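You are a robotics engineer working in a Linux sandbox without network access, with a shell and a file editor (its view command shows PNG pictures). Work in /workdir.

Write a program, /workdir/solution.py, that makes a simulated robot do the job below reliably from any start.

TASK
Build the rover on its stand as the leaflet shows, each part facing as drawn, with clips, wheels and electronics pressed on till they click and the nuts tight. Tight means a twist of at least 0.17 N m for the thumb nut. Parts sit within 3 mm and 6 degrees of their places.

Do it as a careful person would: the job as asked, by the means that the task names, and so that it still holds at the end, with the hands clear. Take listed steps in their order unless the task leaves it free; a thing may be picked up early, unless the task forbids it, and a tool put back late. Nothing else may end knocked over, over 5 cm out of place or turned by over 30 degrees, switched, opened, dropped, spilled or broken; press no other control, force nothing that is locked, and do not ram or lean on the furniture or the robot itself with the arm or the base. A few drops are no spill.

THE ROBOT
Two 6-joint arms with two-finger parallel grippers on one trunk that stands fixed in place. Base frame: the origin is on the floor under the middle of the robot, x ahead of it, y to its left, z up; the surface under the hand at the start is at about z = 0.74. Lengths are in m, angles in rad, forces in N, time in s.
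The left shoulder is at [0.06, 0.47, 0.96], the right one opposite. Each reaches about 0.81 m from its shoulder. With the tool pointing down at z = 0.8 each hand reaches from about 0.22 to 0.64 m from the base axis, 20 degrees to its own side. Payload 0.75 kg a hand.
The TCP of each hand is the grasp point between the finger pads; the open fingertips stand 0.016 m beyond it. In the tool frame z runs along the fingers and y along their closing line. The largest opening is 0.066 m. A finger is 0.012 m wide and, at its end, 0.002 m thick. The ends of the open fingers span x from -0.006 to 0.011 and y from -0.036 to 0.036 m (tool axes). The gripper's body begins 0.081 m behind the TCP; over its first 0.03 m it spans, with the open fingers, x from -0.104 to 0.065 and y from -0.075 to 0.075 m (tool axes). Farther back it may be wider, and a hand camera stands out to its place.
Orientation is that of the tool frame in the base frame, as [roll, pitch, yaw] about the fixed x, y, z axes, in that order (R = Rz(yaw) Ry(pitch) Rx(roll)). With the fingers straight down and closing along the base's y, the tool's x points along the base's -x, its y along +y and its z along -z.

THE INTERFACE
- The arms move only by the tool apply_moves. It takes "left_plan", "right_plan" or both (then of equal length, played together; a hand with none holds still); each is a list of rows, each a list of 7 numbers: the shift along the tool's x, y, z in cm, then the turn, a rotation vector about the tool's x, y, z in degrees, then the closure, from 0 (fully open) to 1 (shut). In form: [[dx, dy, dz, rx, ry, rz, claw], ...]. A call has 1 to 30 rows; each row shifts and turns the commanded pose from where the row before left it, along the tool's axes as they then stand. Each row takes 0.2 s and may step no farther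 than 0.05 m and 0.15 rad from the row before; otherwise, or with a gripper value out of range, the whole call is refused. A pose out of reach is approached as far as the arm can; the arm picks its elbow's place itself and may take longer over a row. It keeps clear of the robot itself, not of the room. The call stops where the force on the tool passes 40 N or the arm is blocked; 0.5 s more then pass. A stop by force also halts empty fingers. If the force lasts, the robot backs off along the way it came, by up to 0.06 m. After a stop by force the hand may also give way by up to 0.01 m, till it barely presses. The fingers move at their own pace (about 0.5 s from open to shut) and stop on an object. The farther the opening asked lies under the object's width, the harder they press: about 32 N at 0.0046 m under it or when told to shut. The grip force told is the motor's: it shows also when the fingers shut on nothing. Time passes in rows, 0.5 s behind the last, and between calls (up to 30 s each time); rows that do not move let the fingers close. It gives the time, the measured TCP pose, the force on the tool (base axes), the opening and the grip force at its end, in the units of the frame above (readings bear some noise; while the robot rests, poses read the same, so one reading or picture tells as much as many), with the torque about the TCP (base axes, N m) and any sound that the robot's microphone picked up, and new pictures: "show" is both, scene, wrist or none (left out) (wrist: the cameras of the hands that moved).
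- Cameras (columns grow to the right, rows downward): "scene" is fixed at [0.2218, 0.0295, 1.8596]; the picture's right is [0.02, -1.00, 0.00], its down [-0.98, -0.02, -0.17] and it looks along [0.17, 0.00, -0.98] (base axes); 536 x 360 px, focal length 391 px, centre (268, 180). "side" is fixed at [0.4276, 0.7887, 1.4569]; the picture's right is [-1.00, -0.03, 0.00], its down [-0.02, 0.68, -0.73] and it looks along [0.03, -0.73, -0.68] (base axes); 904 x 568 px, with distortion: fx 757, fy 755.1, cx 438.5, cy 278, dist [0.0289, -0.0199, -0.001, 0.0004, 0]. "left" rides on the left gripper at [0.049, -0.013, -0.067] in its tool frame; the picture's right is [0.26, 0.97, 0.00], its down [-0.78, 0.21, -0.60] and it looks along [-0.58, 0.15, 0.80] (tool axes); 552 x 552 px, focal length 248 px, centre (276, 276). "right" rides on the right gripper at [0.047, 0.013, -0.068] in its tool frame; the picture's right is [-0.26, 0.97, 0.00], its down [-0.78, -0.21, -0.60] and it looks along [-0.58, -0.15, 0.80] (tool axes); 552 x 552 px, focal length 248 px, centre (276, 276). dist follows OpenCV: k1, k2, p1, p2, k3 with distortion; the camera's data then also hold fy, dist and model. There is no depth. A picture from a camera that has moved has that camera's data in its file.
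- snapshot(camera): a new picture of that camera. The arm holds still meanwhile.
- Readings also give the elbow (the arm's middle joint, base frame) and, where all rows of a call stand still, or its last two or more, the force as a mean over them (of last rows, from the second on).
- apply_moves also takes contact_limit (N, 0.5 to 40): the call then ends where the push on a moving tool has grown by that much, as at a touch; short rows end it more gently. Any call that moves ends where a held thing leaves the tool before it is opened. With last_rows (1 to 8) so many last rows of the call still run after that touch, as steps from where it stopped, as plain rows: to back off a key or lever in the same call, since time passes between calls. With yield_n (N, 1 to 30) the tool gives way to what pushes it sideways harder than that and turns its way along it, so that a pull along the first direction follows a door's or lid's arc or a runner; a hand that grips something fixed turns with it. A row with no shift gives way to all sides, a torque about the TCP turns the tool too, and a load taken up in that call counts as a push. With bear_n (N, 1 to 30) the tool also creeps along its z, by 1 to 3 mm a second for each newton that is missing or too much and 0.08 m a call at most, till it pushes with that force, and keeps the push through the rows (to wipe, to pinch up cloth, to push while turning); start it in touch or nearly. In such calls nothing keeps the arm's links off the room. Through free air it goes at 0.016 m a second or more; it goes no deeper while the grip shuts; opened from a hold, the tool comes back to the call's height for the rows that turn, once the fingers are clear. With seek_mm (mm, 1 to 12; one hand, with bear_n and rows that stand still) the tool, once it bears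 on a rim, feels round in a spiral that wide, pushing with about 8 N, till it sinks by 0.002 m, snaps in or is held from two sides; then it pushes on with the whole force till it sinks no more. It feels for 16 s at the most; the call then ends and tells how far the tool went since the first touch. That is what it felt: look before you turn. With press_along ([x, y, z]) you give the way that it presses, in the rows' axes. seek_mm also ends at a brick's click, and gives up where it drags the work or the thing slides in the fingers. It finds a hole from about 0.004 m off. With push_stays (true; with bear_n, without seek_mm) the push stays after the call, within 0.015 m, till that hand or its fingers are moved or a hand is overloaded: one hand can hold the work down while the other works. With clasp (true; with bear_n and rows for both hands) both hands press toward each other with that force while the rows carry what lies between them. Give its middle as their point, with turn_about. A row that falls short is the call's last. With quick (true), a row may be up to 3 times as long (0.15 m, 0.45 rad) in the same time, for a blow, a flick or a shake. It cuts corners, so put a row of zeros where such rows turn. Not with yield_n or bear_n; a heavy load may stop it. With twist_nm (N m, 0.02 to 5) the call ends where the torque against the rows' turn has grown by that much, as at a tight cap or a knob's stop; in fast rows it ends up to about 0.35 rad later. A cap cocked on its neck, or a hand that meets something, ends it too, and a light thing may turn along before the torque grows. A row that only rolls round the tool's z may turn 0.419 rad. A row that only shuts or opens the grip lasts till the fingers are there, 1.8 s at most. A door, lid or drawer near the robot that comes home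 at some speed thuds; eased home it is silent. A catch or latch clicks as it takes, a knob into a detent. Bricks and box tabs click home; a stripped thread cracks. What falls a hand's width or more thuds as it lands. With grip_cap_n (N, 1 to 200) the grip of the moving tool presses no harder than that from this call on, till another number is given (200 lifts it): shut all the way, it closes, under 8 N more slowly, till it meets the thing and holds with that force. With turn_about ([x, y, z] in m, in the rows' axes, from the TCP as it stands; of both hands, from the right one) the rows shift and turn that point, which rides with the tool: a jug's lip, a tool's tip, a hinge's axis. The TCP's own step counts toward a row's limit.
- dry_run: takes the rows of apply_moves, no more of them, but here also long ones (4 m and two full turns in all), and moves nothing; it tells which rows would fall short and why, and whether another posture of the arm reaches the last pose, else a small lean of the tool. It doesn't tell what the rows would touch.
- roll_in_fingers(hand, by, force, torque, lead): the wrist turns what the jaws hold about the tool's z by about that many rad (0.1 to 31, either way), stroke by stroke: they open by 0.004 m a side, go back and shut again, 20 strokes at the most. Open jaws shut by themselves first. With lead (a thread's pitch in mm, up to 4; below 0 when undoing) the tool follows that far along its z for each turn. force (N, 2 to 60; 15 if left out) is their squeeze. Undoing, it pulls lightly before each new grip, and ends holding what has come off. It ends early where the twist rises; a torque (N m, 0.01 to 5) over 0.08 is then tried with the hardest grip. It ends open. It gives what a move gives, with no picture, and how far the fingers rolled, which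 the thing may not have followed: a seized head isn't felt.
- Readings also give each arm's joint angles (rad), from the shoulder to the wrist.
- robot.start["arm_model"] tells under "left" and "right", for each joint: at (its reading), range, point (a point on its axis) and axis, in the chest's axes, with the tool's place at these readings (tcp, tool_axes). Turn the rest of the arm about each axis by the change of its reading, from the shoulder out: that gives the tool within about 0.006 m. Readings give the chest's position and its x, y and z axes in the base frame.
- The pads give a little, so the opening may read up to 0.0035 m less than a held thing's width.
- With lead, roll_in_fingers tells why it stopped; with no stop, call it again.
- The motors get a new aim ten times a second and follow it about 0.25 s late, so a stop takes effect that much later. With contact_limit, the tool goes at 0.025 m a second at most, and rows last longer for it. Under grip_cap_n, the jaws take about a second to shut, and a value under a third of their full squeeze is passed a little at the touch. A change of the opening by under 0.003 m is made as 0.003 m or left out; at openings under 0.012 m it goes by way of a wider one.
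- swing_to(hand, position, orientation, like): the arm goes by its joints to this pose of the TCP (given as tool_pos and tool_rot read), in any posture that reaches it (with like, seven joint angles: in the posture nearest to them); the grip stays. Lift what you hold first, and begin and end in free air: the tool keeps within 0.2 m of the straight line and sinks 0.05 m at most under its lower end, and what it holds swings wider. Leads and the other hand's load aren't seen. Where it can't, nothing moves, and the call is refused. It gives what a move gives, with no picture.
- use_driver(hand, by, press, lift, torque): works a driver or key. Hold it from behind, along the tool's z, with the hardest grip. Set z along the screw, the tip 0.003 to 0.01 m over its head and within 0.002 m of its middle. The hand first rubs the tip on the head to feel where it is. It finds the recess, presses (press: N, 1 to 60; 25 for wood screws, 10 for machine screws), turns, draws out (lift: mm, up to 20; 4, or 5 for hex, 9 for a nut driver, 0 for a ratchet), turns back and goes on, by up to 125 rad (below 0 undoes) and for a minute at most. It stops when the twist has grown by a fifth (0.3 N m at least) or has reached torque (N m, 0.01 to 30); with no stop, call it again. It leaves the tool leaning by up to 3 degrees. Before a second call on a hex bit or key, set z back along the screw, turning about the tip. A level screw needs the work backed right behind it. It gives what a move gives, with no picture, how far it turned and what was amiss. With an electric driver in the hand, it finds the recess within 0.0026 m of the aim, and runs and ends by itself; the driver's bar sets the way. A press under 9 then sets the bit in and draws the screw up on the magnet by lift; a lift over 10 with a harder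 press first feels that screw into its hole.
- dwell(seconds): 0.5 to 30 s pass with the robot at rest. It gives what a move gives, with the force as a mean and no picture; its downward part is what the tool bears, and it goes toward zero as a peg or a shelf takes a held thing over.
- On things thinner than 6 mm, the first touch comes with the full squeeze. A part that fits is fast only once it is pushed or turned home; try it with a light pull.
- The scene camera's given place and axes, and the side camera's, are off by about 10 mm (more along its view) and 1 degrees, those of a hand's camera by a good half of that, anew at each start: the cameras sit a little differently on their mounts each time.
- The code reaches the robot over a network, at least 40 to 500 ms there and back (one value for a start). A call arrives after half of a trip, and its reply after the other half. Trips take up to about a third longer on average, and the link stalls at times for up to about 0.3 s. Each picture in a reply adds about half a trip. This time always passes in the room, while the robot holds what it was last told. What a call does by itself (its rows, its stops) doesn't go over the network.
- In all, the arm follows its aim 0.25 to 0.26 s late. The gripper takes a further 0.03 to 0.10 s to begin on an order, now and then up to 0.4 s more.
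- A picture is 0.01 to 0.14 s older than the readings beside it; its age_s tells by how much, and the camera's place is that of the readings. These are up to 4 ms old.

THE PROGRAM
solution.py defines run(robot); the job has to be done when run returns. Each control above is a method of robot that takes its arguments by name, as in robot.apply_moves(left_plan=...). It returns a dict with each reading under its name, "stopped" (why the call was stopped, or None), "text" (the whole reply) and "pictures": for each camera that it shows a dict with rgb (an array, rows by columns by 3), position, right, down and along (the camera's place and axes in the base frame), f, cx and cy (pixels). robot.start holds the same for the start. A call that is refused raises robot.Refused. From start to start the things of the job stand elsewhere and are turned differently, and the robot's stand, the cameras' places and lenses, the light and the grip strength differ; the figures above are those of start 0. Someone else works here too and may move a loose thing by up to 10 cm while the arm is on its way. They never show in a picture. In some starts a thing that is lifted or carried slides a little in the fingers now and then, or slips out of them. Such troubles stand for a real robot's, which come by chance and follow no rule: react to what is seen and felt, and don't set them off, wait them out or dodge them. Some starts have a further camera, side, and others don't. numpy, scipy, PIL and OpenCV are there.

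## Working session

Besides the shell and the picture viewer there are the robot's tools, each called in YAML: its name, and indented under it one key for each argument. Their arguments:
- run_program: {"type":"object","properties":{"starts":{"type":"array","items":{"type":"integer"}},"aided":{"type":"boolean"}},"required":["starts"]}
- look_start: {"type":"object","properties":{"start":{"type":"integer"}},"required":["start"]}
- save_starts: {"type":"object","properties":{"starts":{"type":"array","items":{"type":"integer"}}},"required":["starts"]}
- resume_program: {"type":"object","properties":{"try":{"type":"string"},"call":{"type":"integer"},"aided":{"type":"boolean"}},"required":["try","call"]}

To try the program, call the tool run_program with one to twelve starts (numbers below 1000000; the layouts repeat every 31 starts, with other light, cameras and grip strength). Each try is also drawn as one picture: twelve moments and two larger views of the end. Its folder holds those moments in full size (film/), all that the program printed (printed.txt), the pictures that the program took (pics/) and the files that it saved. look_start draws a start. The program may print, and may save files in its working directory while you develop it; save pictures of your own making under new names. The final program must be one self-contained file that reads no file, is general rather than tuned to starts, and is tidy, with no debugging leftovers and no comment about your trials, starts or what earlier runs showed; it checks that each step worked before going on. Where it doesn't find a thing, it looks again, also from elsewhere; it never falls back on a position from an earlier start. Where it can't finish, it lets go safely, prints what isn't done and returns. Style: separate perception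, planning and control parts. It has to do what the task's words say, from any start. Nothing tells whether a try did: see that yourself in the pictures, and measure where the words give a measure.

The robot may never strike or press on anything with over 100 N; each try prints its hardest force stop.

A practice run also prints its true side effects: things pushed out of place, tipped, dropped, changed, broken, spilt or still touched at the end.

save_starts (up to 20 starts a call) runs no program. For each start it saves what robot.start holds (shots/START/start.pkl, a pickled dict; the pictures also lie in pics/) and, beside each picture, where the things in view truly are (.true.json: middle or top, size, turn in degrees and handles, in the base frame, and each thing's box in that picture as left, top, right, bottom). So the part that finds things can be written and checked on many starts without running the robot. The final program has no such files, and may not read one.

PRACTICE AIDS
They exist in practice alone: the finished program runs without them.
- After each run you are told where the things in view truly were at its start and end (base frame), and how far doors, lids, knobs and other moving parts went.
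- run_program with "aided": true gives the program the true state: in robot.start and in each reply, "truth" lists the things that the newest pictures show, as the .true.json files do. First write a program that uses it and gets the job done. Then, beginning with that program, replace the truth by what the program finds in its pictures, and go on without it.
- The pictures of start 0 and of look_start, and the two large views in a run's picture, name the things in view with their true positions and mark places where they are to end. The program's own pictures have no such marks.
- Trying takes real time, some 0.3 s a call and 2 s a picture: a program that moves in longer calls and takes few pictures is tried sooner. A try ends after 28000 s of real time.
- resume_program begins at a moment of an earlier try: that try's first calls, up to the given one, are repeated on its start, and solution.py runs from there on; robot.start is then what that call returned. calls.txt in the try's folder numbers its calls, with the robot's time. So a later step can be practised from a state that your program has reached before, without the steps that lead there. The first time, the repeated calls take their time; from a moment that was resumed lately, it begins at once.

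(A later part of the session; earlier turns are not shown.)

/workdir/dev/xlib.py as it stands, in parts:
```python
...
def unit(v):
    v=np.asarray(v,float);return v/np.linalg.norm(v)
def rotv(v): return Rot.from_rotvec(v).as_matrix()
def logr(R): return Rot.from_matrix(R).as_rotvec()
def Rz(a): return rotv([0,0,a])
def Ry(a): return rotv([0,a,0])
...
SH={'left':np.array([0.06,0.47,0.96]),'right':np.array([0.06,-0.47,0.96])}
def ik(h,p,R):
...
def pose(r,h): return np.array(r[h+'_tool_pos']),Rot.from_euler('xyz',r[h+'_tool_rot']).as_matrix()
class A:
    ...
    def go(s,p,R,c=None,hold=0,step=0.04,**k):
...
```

View /workdir/tmp/a0.png

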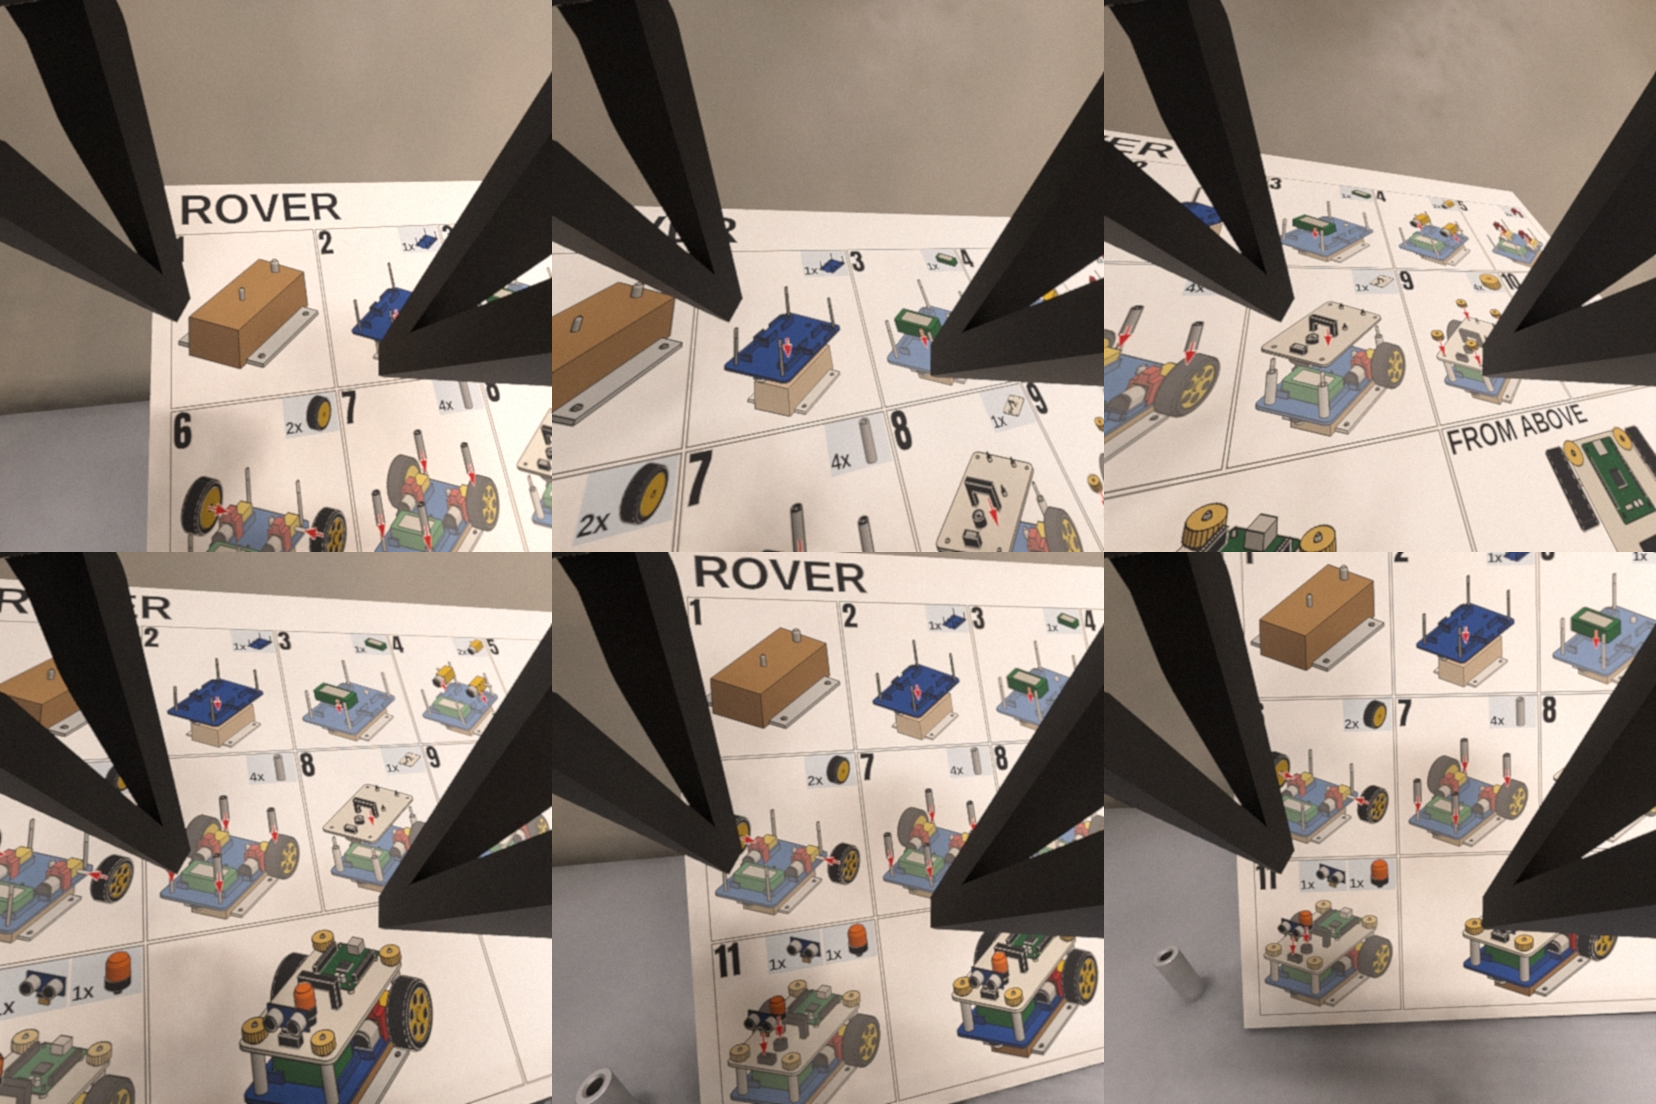

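View /workdir/tmp/a1.png

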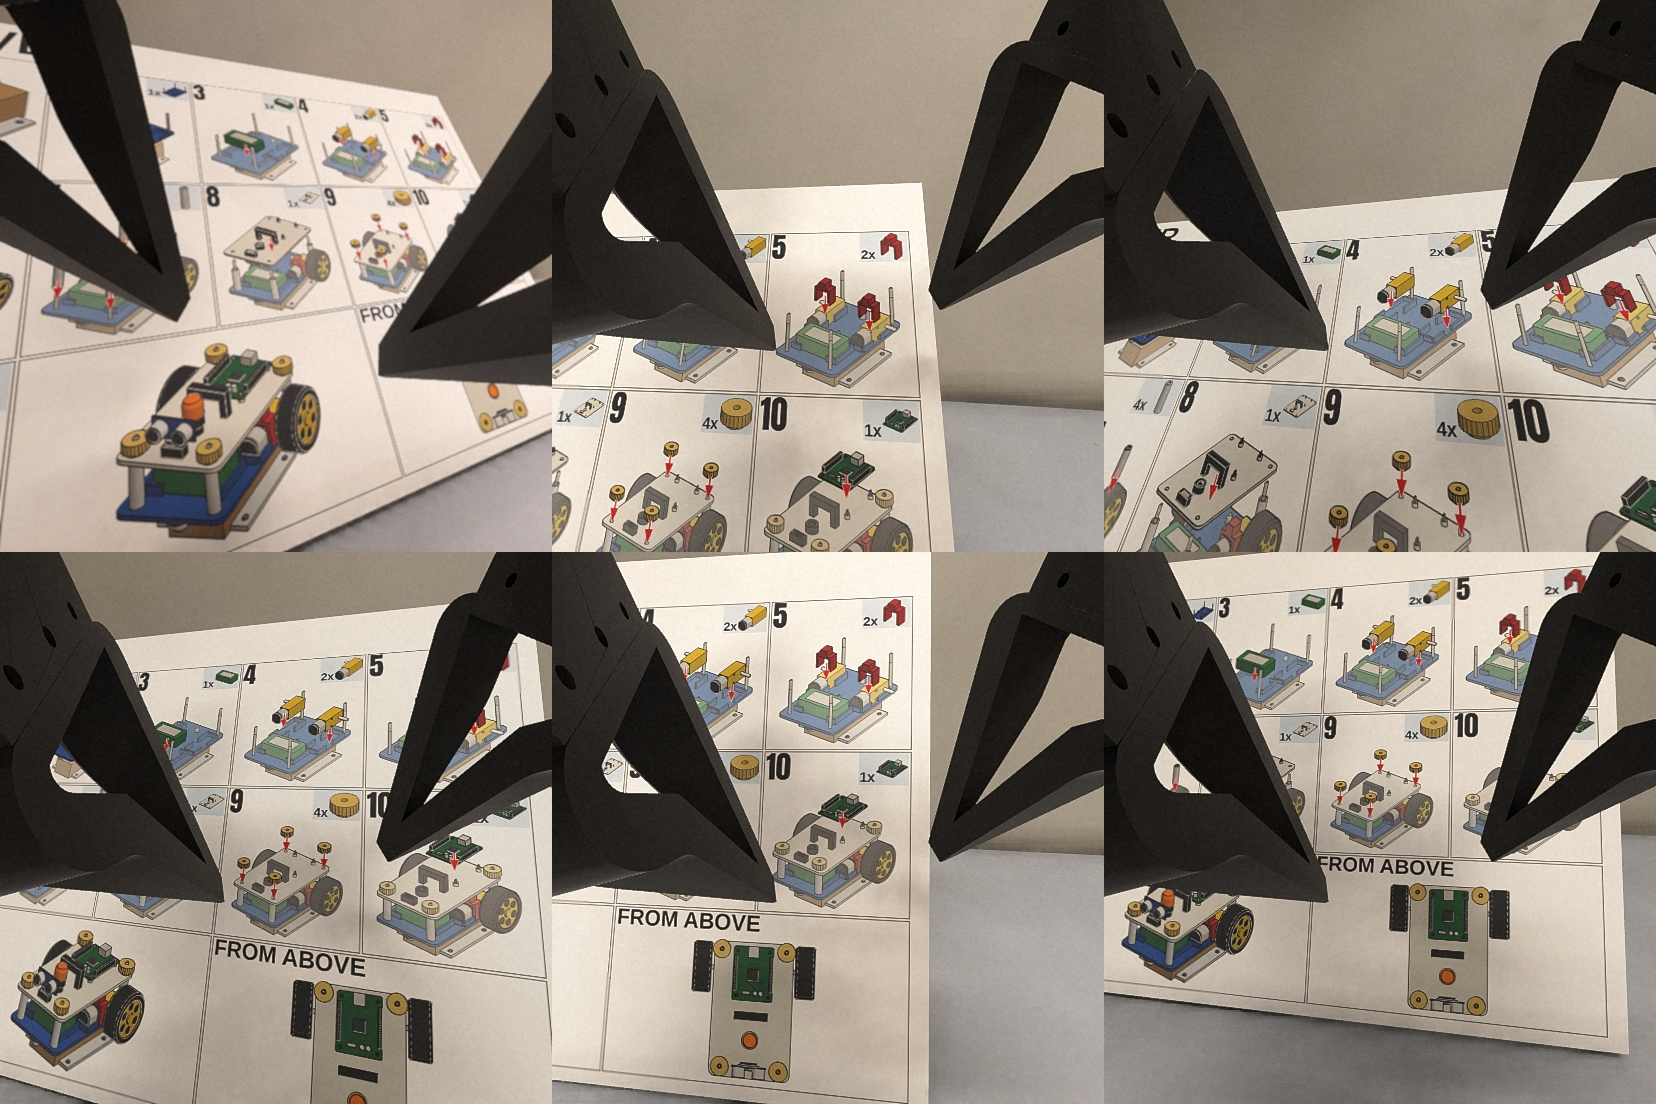

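```bash
cd /workdir
cat > tmp/bp.py <<'E'
import pickle,numpy as np,sys
st=pickle.load(open('shots/23/start.pkl','rb'))
def ray(c,u,v):
    d=np.array(c['along'])+np.array(c['right'])*(u-c['cx'])/c['f']+np.array(c['down'])*(v-c['cy'])/c['f']
    return np.array(c['position']),d/np.linalg.norm(d)
P=st['pictures']
for n,(u,v,z) in dict(board=(346,460,.745),sensor=(424,481,.748),beacon=(371,359,.75),nut4=(422,414,.748),stand=(527,270,.78),holder=(397,388,.75),chholder=(597,202,.745),nutA=(524,442,.75)).items():
    p,d=ray(P['side'],u,v);print(n,(p+d*(z-p[2])/d[2]).round(3))
E
python3 tmp/bp.py
```

```text
board [ 0.413 -0.544  0.745]
sensor [ 0.528 -0.498  0.748]
beacon [ 0.319 -0.386  0.75 ]
nut4 [ 0.457 -0.414  0.748]
stand [ 0.436 -0.055  0.78 ]
holder [ 0.394 -0.403  0.75 ]
chholder [0.435 0.276 0.745]
nutA [ 0.614 -0.356  0.75 ]
```

```bash
cd /workdir; cat > dev/x2.py <<'E'
def toolR(h,p,tilt,roll,az=0):
    d=np.asarray(p)-SH[h];a=np.arctan2(d[1],d[0])+np.radians(az)
    return Rz(a)@Ry(np.pi-np.radians(tilt))@Rz(np.radians(roll))
def run(robot):
    L=A(robot,'left');Rr=A(robot,'right')
    Rr.go([0.3,-0.4,1.05],Rr.R)
    log=[]
    def look(H,name,t,views,zmin):
        for (tilt,roll,az,dist) in views:
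            R=toolR(H.h,t,tilt,roll,az)
            d=R@unit(np.array([0,0,0.035])-H.pc)
            for dd in np.arange(dist,0.4,0.005):
                p=np.array(t)-d*dd-R@H.pc
                pts=np.array([[x,y,z] for x,y,z in [(0,.036,.016),(0,-.036,.016),(.065,.075,-.081),(.065,-.075,-.081),(-.104,.075,-.081),(-.104,-.075,-.081)]])@R.T+p
                if pts[0:2,2].min()>zmin and pts[2:,2].min()>0.845:break
            q=ik(H.h,p,R)
            if q is None: print('skip',name);continue
            mid=(H.p+p)/2;mid[2]=max(H.p[2],p[2],0.86)
            Rm=H.R@rotv(logr(H.R.T@R)/2)
            if np.linalg.norm(H.p-p)>0.06: H.go(mid,Rm)
            r=H.go(p,R,hold=1,show='wrist')
            log.append((name,H.h,{k:v for k,v in r.items()}))
    V=lambda d:[(0,-160,0,d),(0,-80,0,d),(0,0,0,d),(35,0,0,d),(0,80,0,d),(0,160,0,d),(-20,80,0,d),(0,-10,0,d)]
    V2=lambda d:[(0,-110,0,d),(-25,0,0,d),(35,0,0,d),(0,110,0,d),(0,0,0,d)]
    look(L,'chassis',[0.357,0.157,0.76],V(0.19),0.85)
    look(L,'chassis',[0.40,0.157,0.76],V2(0.14),0.84)
    look(L,'chassis',[0.31,0.157,0.76],V2(0.14),0.84)
    look(L,'wheel',[0.258,0.294,0.776],[(0,-60,0,.14),(30,-30,0,.14),(30,30,0,.14),(0,60,0,.14),(0,150,0,.14),(-20,150,0,.14),(0,40,0,.14)],0.835)
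    look(L,'motor',[0.238,0.063,0.751],V2(0.12),0.79)
    look(L,'clip',[0.335,0.048,0.748],V2(0.11),0.79)
    look(L,'battery',[0.28,-0.018,0.75],V2(0.12),0.79)
    L.go([0.3,0.35,1.05],toolR('left',[0.3,0.35,1],0,0))
    look(Rr,'stand',[0.436,-0.055,0.77],V2(0.16),0.82)
    look(Rr,'deck',[0.465,-0.215,0.767],V(0.17),0.82)
    look(Rr,'beacon',[0.319,-0.386,0.75],V2(0.11),0.79)
    look(Rr,'board',[0.413,-0.544,0.745],V2(0.11),0.78)
    look(Rr,'sensor',[0.528,-0.498,0.748],V2(0.11),0.785)
    look(Rr,'nut',[0.568,-0.437,0.746],V2(0.11)[1:3],0.78)
    look(Rr,'holder',[0.394,-0.403,0.75],V2(0.13)[1:3],0.79)
    pickle.dump(log,open('log.pkl','wb'))
E
cat dev/xlib.py dev/x2.py > solution.py
```

```text
(no output)
```

run_program:
  starts: [23]
  aided: true

```text
start 23: the program ran to its end; ended at 259 s after 113 calls; force stops 3, the hardest at 57 N; side effects: none; picture: runs/006_start23/film.png
truly, at the start (base frame, m): rover chassis middle [0.357, 0.157, 0.784], turned -92.0 degrees; upper deck middle [0.465, -0.215, 0.767], turned 112.0 degrees; rover battery middle [0.28, -0.018, 0.75], turned 21.0 degrees; rover motor middle [0.238, 0.063, 0.751], turned 23.0 degrees; rover motor middle [0.25, -0.149, 0.751], turned 148.0 degrees; tall spacer middle [0.612, 0.25, 0.761], turned -140.0 degrees; tall spacer middle [0.487, 0.151, 0.761], turned -4.0 degrees; tall spacer middle [0.547, 0.078, 0.761], turned 103.0 degrees; tall spacer middle [0.33, 0.336, 0.761], turned 149.0 degrees; rover wheel middle [0.258, 0.294, 0.776], turned -171.0 degrees; motor clip middle [0.335, 0.048, 0.748], turned -112.0 degrees; rover wheel middle [0.267, -0.266, 0.776], turned 30.0 degrees; motor clip middle [0.235, -0.394, 0.748], turned 174.0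 degrees; thumb nut middle [0.568, -0.437, 0.746], turned -140.0 degrees; thumb nut middle [0.614, -0.351, 0.746], turned 77.0 degrees; thumb nut middle [0.457, -0.41, 0.746], turned 39.0 degrees
truly, at the end (base frame, m): rover chassis middle [0.357, 0.157, 0.784], turned -92.0 degrees; upper deck middle [0.465, -0.215, 0.767], turned 112.0 degrees; rover battery middle [0.28, -0.018, 0.75], turned 21.0 degrees; rover motor middle [0.238, 0.063, 0.751], turned 23.0 degrees; rover motor middle [0.25, -0.149, 0.751], turned 148.0 degrees; tall spacer middle [0.612, 0.25, 0.761], turned -140.0 degrees; tall spacer middle [0.487, 0.151, 0.761], turned -4.0 degrees; tall spacer middle [0.547, 0.078, 0.761], turned 103.0 degrees; tall spacer middle [0.331, 0.322, 0.746], turned 113.0 degrees; rover wheel middle [0.207, 0.254, 0.776], turned 36.0 degrees; motor clip middle [0.335, 0.048, 0.748], turned -112.0 degrees; rover wheel middle [0.267, -0.266, 0.776], turned 30.0 degrees; motor clip middle [0.235, -0.394, 0.748], turned 174.0 degrees; thumb nut middle [0.568, -0.437, 0.746], turned -140.0 degrees; thumb nut middle [0.614, -0.351, 0.746], turned 77.0 degrees; thumb nut middle [0.457, -0.41, 0.746], turned 39.0 degrees
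12.9  8.4 -0.4] deg [-2.83  9.18  0.01] None [-6.8, 2.2, 3.3] 0.066 211.4
right cmd [ 0.428  -0.5423  0.8175] err mm [16.5  8.3 -4.9] deg [-3.03  9.08  0.55] None [-8.0, 0.9, 1.2] 0.066 215.3
right cmd [ 0.3731 -0.5279  0.86  ] err mm [24.5  9.7 -1.2] deg [-2.64 10.04  0.2 ] None [7.4, -0.2, -2.8] 0.066 217.0
right cmd [ 0.3183 -0.5135  0.818 ] err mm [19.7  6.4 11.2] deg [-3.14  9.3   0.09] None [6.5, -0.3, -2.0] 0.066 218.9
right cmd [ 0.3691 -0.5255  0.86  ] err mm [22.7  9.6  3.6] deg [-3.03  9.01  0.83] None [-6.7, -0.7, 0.0] 0.066 221.4
right cmd [ 0.4198 -0.5376  0.7989] err mm [13.2  7.5 -2.6] deg [-2.98  9.13  1.03] None [-7.3, 1.2, 1.2] 0.066 223.9
right cmd [ 0.4046 -0.5398  0.7989] err mm [13.5  7.4 -6.3] deg [-3.04 10.07  0.13] None [8.9, -1.0, -5.3] 0.066 227.8
right cmd [ 0.4664 -0.5236  0.86  ] err mm [ 21.4   8.3 -13.3] deg [-2.91  9.13  0.16] None [-9.6, 0.2, 1.0] 0.066 230.3
right cmd [ 0.5283 -0.5074  0.8019] err mm [ 11.3   6.2 -23.2] deg [-2.93  9.44  0.02] None [-6.9, -0.8, 2.5] 0.066 232.8
right cmd [ 0.5426 -0.4947  0.8156] err mm [ 11.2   6.6 -27.8] deg [ 1.15  6.99 14.9 ] None [-17.3, 1.0, 2.1] 0.066 236.3
right cmd [ 0.4905 -0.4891  0.86  ] err mm [ 15.2  -7.3 -30.5] deg [ 1.26  8.22 14.69] None [11.3, 0.2, -3.5] 0.066 238.1
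right cmd [ 0.4384 -0.4834  0.8161] err mm [ 11.5 -19.4 -19.8] deg [ 1.42  7.62 15.24] None [7.6, -1.7, -5.1] 0.066 240.1
right cmd [ 0.4861 -0.487   0.86  ] err mm [ 14.4 -11.2 -20.3] deg [ 1.11  6.8  14.9 ] None [-7.4, 0.3, 0.8] 0.066 242.6
right cmd [ 0.5338 -0.4906  0.8019] err mm [  6.9   3.9 -26.4] deg [ 1.12  6.89 15.06] None [-10.7, 0.4, 2.1] 0.066 245.1
right cmd [ 0.5191 -0.4951  0.8019] err mm [  6.3   0.7 -34.7] deg [ 1.42  8.16 14.64] None [2.3, 0.8, -5.0] 0.066 249.1
skip nut
right cmd [ 0.496  -0.4642  0.86  ] err mm [  9.3  -9.5 -28.6] deg [ 1.41  7.96 14.76] None [10.3, 0.2, -3.4] 0.066 250.6
right cmd [ 0.4729 -0.4333  0.8166] err mm [ -2.3 -15.2 -21.9] deg [ 1.44  7.37 14.64] None [8.2, -0.5, -5.6] 0.066 252.2
right cmd [ 0.4401 -0.4147  0.86  ] err mm [ -0.9 -24.8 -13.4] deg [ 1.27  6.77 14.44] None [-5.9, -1.3, 1.1] 0.066 253.9
right cmd [ 0.4073 -0.3961  0.8176] err mm [ -8.9 -34.   -7.2] deg [ 1.13  6.65 14.5 ] None [-8.1, -2.0, 1.8] 0.066 255.7
right cmd [ 0.3555 -0.4039  0.86  ] err mm [  1.5 -46.4  -5.5] deg [ 0.94  7.6  14.54] None [8.4, -0.1, -2.2] 0.066 257.4
right cmd [ 0.3036 -0.4117  0.8181] err mm [  1.9 -57.4   4.1] deg [ 1.23  6.48 14.82] None [3.8, -1.9, -1.5] 0.066 259.2
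```

```bash
cd /workdir; ls runs/*/ | tail -12
```

```text
pics
printed.txt
solution.py

runs/006_start23/:
calls.txt
film
film.png
log.pkl
pics
printed.txt
solution.py
```

```bash
cd /workdir; grep -n -v "None" runs/006_start23/printed.txt | cut -c1-220; cat > tmp/mont.py <<'E'
import cv2,numpy as np
def mont(ims,path,cols=3,scale=1):
    h=max(i.shape[0] for i in ims);w=max(i.shape[1] for i in ims)
    rows=(len(ims)+cols-1)//cols
    o=np.zeros((h*rows,w*cols,3),np.uint8)
    for j,im in enumerate(ims): o[(j//cols)*h:(j//cols)*h+im.shape[0],(j%cols)*w:(j%cols)*w+im.shape[1]]=im
    if scale!=1:o=cv2.resize(o,None,fx=scale,fy=scale,interpolation=cv2.INTER_CUBIC if scale>1 else cv2.INTER_AREA)
    cv2.imwrite(path,o)
E
cat > tmp/v.py <<'E'
import pickle,sys,cv2
from mont import *
log=pickle.load(open('runs/006_start23/log.pkl','rb'))
print([(i,n) for i,(n,h,r) in enumerate(log)])
ims=[]
for i,(n,h,r) in enumerate(log):
    im=r['pictures'][h]['rgb'][...,::-1].copy();cv2.putText(im,str(i),(5,40),0,1.4,(0,255,255),3);ims.append(im)
mont(ims[:18],'tmp/a0.png',6,0.55)
mont(ims[18:42],'tmp/a1.png',6,0.5)
mont(ims[42:],'tmp/a2.png',6,0.5)
print(log[0][2]['truth'] if 'truth' in log[0][2] else list(log[0][2]))
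E
python3 tmp/v.py | cut -c1-1500
```

```text
42:left cmd [0.2319 0.0531 0.8094] err mm [130.2 288.5 -30.5] deg [-43.71  54.73 159.87] stopped in row 9 (left hand): the force on the tool passed its limit at 44 N (the readings are from after the stop); the commanded 
43:left cmd [0.24   0.0482 0.8186] err mm [116.1 298.6 -37.8] deg [  -1.88  -53.82 -132.02] stopped in row 10 (left hand): the force on the tool passed its limit at 40 N (the readings are from after the stop); the comman
53:left cmd [0.2779 0.1186 0.8161] err mm [ 16.8 238.6 -41.4] deg [-29.18 -29.22 -43.25] stopped in row 3 (left hand): the force on the tool passed its limit at 57 N (the readings are from after the stop); the commanded 
59:skip battery
68:skip stand
110:skip nut
[(0, 'chassis'), (1, 'chassis'), (2, 'chassis'), (3, 'chassis'), (4, 'chassis'), (5, 'chassis'), (6, 'chassis'), (7, 'chassis'), (8, 'chassis'), (9, 'chassis'), (10, 'chassis'), (11, 'chassis'), (12, 'chassis'), (13, 'chassis'), (14, 'chassis'), (15, 'chassis'), (16, 'chassis'), (17, 'chassis'), (18, 'wheel'), (19, 'wheel'), (20, 'wheel'), (21, 'wheel'), (22, 'wheel'), (23, 'wheel'), (24, 'wheel'), (25, 'motor'), (26, 'motor'), (27, 'motor'), (28, 'motor'), (29, 'motor'), (30, 'clip'), (31, 'clip'), (32, 'clip'), (33, 'clip'), (34, 'clip'), (35, 'battery'), (36, 'battery'), (37, 'battery'), (38, 'battery'), (39, 'stand'), (40, 'stand'), (41, 'stand'), (42, 'stand'), (43, 'deck'), (44, 'deck'), (45, 'deck'), (46, 'deck'), (47, 'deck'), (48, 'deck'), (49, 'deck'), (50, 'deck'), (51, 'beacon'), (52, 'beacon'), (53, 'beacon'), (54, 'beacon'), (55, 'beacon'), (56, 'board'), (57, 'board'), (58, 'board'), (59, 'board'), (60, 'board'), (61, 'sensor'), (62, 'sensor'), (63, 'sensor'), (64, 'sensor'), (65, 'sensor'), (66, 'nut'), (67, 'holder'),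 (68, 'holder')]
[{'name': 'rover chassis', 'centre': [0.357, 0.157, 0.784], 'size': [0.105, 0.167, 0.083], 'yaw': -92.0, 'tilt': 0, 'foot_top_z': [0.743, 0.826]}, {'name': 'upper deck', 'centre': [0.465, -0.215, 0.767], 'size': [0.105, 0.167, 0.032], 'yaw': 112.0, 'tilt': 7, 'foot_top_z': [0.74, 0.794]}, {'name': 'rover battery', 'centre': [0.28, -0.018, 0.75], 'size': [0.07, 0.038, 0.021], 'yaw': 21.0, 'tilt': 0, 'foot_top_z': [0.74, 0.761]}, {'name': 'rover motor', 'centre': [0.238, 0.063, 0.751], 'size': [0.022, 0.069, 0.036], 'yaw': 23.0, 'tilt': 90, 'foot_top_z': [0.74, 0.762]}, {'name': 'rover motor', 'centre': [0.25, -0.149, 0.751], 'size': [0.022, 0.069, 0.036], 'yaw': 148.0, 'tilt': 90, 'foot_top_z': [0.74, 0.762]}, {'name': 'tall spacer', 'centre': [0.612, 0.25, 0.761], 'size': [0.012, 0.012, 0.042], 'yaw': -140.0, 'tilt': 0, 'foot_top_z': [0.74, 0.782]}, {'name': 'tall spacer', 'centre': [0.487, 0.151, 0.761], 'size': [0.012, 0.012, 0.042], 'yaw': -4.0, 'tilt': 0, 'foot_top_z': [0.74, 0.782]}, {'name': 'tall spacer', 'centre': [0.547, 0.078, 0.761], 'size': [0.012, 0.012, 0.042], 'yaw': 103.0, 'tilt': 0, 'foot_top_z': [0.74, 0.782]}, {'name': 'tall spacer', 'centre': [0.33, 0.336, 0.761], 'size': [0.012, 0.012, 0.042], 'yaw': 149.0, 'tilt': 0, 'foot_top_z': [0.74, 0.782]}, {'name': 'rover wheel', 'centre': [0.258, 0.294, 0.776], 'size': [0.065, 0.065, 0.026], 'yaw': -171.0, 'tilt': 90, 'foot_top_z': [0.743, 0.81]}, {'name': 'motor clip', 'centre': [0.335, 0.048, 0.748], 'size': [0
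```

View /workdir/tmp/a0.png

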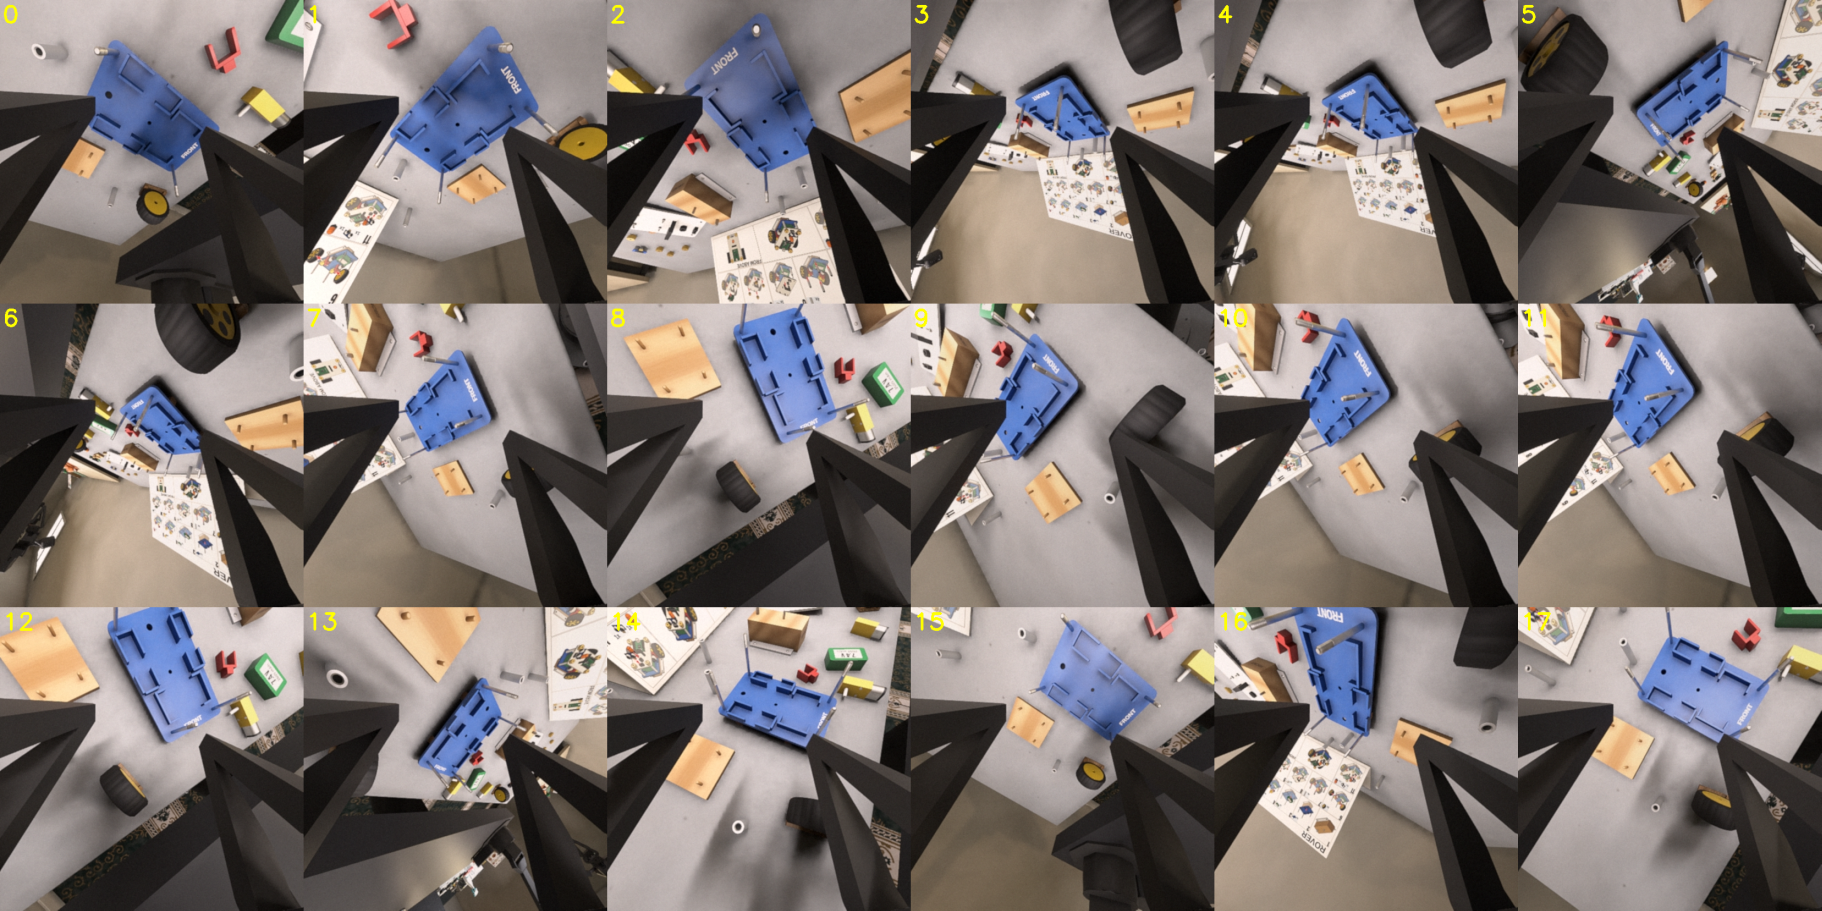

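```bash
cd /workdir; sed -n '42p' runs/006_start23/printed.txt; python3 -c "
import pickle
log=pickle.load(open('runs/006_start23/log.pkl','rb'))
print(log[4][2]['text']); print(log[3][2]['text'][-400:]);print(log[7][2]['text'][:400]);"; sed -n 1,14p runs/006_start23/printed.txt
```

```text
left cmd [0.2319 0.0531 0.8094] err mm [130.2 288.5 -30.5] deg [-43.71  54.73 159.87] stopped in row 9 (left hand): the force on the tool passed its limit at 44 N (the readings are from after the stop); the commanded pose is now the measured one [-2.2, 1.4, 4.4] 0.0651 91.5
time_s: 18.0
left_tool_pos: [0.2403, 0.2558, 0.8671]
left_tool_rot: [3.124, 0.621, 2.29]
left_ft_force: [-2.7, 0.6, 0.9]
left_torque: [0.21, 0.0, 0.01]
left_width: 0.066
left_gripper_force: 0.1
left_joint angles: [0.906, -0.267, 0.0, 2.74, -0.777, 0.068, 0.819]
left_elbow: [0.0471, 0.4871, 1.2649]
left hand out of reach, approached as far as the arm can: row 1 (row 1: the arm can't take that pose from this posture; short by 0.011 m and 0.105 rad)
right_tool_pos: [0.2997, -0.3986, 1.0491]
right_tool_rot: [-3.14, -0.011, -3.142]
right_ft_force: [3.0, 0.8, 1.2]
right_torque: [0.08, -0.08, 0.0]
right_width: 0.066
right_gripper_force: 0.1
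right_joint angles: [0.288, -0.353, 0.0, 1.967, 0.002, 1.538, 0.286]
right_elbow: [0.014, -0.4839, 1.262]
left joints allow a turn about the tool's z of: [3.84, -2.618]
chest position: [0.0002, 0.0001, 0.96]
chest axes: [[1.0, 0.0, 0.0], [0.0, 1.0, 0.0], [0.0, 0.0, 1.0]]
-0.011, -3.14]
right_ft_force: [3.0, 0.8, 1.5]
right_torque: [0.01, -0.08, -0.02]
right_width: 0.066
right_gripper_force: 0.0
right_joint angles: [0.288, -0.351, 0.0, 1.967, 0.002, 1.538, 0.286]
right_elbow: [0.0151, -0.4831, 1.2618]
left joints allow a turn about the tool's z of: [4.189, -2.094]
chest position: [0.0002, 0.0001, 0.96]
chest axes: [[1.0, 0.0, 0.0], [0.0, 1.0, 0.0], [0.0, 0.0, 1.0]]
time_s: 28.6
left_tool_pos: [0.2447, 0.2143, 0.8906]
left_tool_rot: [-2.522, 0.01, -2.407]
left_ft_force: [-2.2, 5.9, 0.2]
left_torque: [-0.23, -0.01, -0.05]
left_width: 0.066
left_gripper_force: 0.1
left_joint angles: [1.016, -0.232, 0.0, 2.588, -0.571, 0.206, 2.272]
left_elbow: [0.0541, 0.4789, 1.2661]
right_tool_pos: [0.2994, -0.3988, 1.0492]
right_tool_rot: [-3.14, -0.011, -3.142]
right_ft_for
right cmd [ 0.3  -0.4   1.05] err mm [ 1.4  2.8 -0.4] deg [ 0.41 -0.11 -0.  ] None [5.7, 1.7, 1.9] 0.066 1.7
left cmd [0.3638 0.0899 0.9688] err mm [-0.5 -1.7 -7. ] deg [ 0.64  0.52 -0.35] None [10.6, -12.7, 0.9] 0.066 4.0
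left cmd [0.3794 0.1287 0.8676] err mm [ 0.4 -3.1  7. ] deg [-0.72 -0.35 -0.42] None [0.9, -2.8, 2.9] 0.066 6.6
left cmd [0.333  0.13   0.8676] err mm [ 1.5 -0.9 -4.2] deg [0.25 0.31 0.8 ] None [7.2, -8.3, -3.6] 0.066 9.6
left cmd [0.3263 0.1759 0.8676] err mm [-1.  -1.7 -3.6] deg [0.1  0.22 0.17] None [7.0, -8.0, -2.4] 0.066 12.7
left cmd [0.2817 0.2166 0.8676] err mm [ 1.6 -0.5 -0.3] deg [-0.14  0.44  0.04] None [5.3, -4.9, -2.6] 0.066 14.2
left cmd [0.2372 0.2574 0.8647] err mm [3.  0.1 1.5] deg [-0.04 -0.14  0.34] None [5.4, -4.7, -0.5] 0.066 16.0
left cmd [0.3038 0.224  0.8676] err mm [-64.4  31.3  -0.7] deg [-19.17  -1.7   37.24] None [-0.3, -2.1, 0.3] 0.066 17.1
left cmd [0.3703 0.1905 0.8676] err mm [-130.    65.3   -0.5] deg [-38.33  -2.63  75.34] None [-2.7, 0.6, 0.9] 0.066 18.0
left cmd [0.3924 0.1497 0.8676] err mm [-112.8  122.9    9.6] deg [-38.31  -2.17  75.19] None [-4.8, 3.6, 0.6] 0.066 21.1
left cmd [0.402  0.1659 0.8799] err mm [-136.4  120.1   -0.8] deg [-38.45  -2.37  74.65] None [-2.0, 0.1, 2.7] 0.066 24.4
left cmd [0.3627 0.1681 0.8799] err mm [-108.9   83.7    9. ] deg [-38.09  -2.15  75.67] None [5.7, -3.3, -2.1] 0.066 26.4
left cmd [0.3235 0.1703 0.8676] err mm [-78.8  44.   23. ] deg [-38.27  -2.47  75.72] None [-2.2, 5.9, 0.2] 0.066 28.6
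left cmd [0.3596 0.148  0.8676] err mm [-85.3  92.3  21.2] deg [-37.91  -2.2   74.99] None [4.1, -5.2, -2.1] 0.066 30.9
```

View /workdir/tmp/a2.png

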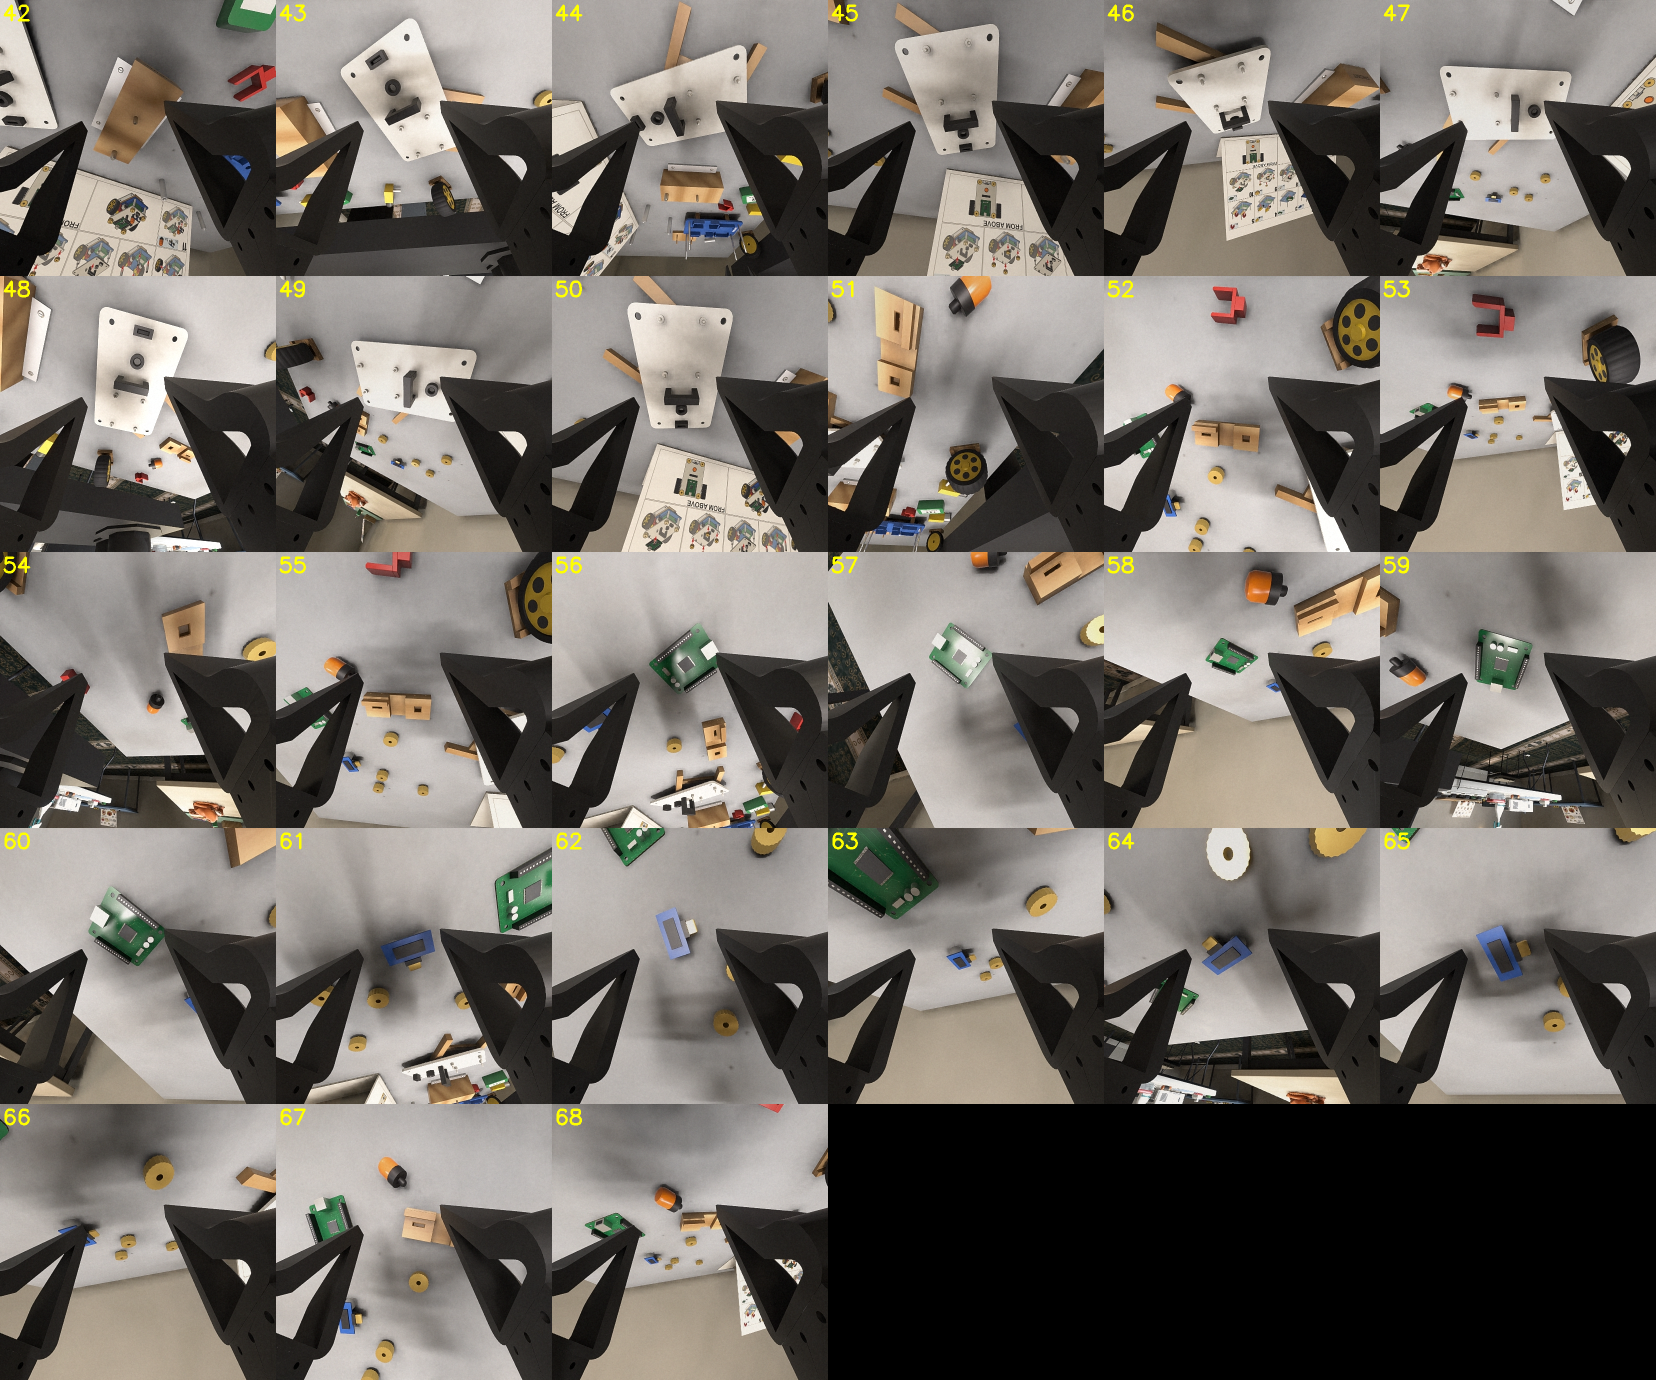

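```bash
cd /workdir; cat >> dev/xlib.py <<'E'
def fk(h,q):
    R=Rz(q[0])@Ry(q[1]);p=SH[h]+R@[0.0596,0,0.3]
    R=R@Ry(q[2]);p=p+R@[0,0,0.3]
    R=R@Rz(q[3])@Ry(q[4])@Rz(q[5]);return p+R@[0,0,0.2],R
def qread(r,h):
    q=np.array(r[h+'_joint angles'])[[0,1,3,4,5,6]]
    return q*([-1,1,1,-1,1,-1] if h=='left' else 1)
def toolR(h,p,tilt,roll,az=0):
    d=np.asarray(p)-SH[h];a=np.arctan2(d[1],d[0])+np.radians(az)
    return Rz(a)@Ry(np.pi-np.radians(tilt))@Rz(np.radians(roll))
def goq(s,q,hold=0,nmin=1,c=None,**k):
    if c is not None: s.c=c
    q0=ik(s.h,s.p,s.R);n=nmin
    while True:
        P=[(s.p,s.R)]+[fk(s.h,q0+(q-q0)*(i+1)/n) for i in range(n)]
        rows=[list(a[1].T@(b[0]-a[0])*100)+list(np.degrees(logr(a[1].T@b[1])))+[s.c] for a,b in zip(P,P[1:])]
        rr=np.array(rows)
        if np.linalg.norm(rr[:,:3],axis=1).max()<4.5 and np.linalg.norm(rr[:,3:6],axis=1).max()<8.3:break
        n+=1
    rows+=[[0]*6+[s.c]]*hold
    while len(rows)>30:
        s.robot.apply_moves(**{s.h+'_plan':rows[:30]});rows=rows[30:]
    r=s.robot.apply_moves(**{s.h+'_plan':rows},**k)
    s.p,s.R=P[-1]
    if r['stopped'] or 'out of reach' in r['text']: print(r['text']);s.p,s.R=pose(r,s.h)
    return r
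A.goq=goq
E
cat > dev/x3.py <<'E'
def run(robot):
    log=[]
    for h,sg,poses in [('left',1,[([0.42,0.1,0.9],0),([0.55,0.05,0.92],35)]),('right',-1,[([0.35,-0.3,0.9],0)])]:
        H=A(robot,h)
        for p,t in poses:
            R=toolR(h,p,t,0)
            r=robot.swing_to(hand=h,position=p,orientation=list(Rot.from_matrix(R).as_euler('xyz')))
            print(r['text'])
            H.p,H.R=np.array(p),R
            q0=ik(h,p,R)
            log.append((h,-1,q0,r))
            for j in range(6):
                for d in [0.05,0.045,0.04,0.03,0.02,0.0,-0.002,-0.004,-0.03,-0.02,0.0]:
                    q=q0.copy();q[j]+=d
                    r=H.goq(q,hold=0)
                    log.append((h,j,q,r))
            for i in range(3):
                log.append((h,-2,q,robot.dwell(seconds=3)))
        p=[0.3,0.35*sg,1.0];H.goq(ik(h,p,toolR(h,p,0,0)))
    pickle.dump(log,open('log.pkl','wb'))
E
cat dev/xlib.py dev/x3.py > solution.py
```

```text
(no output)
```

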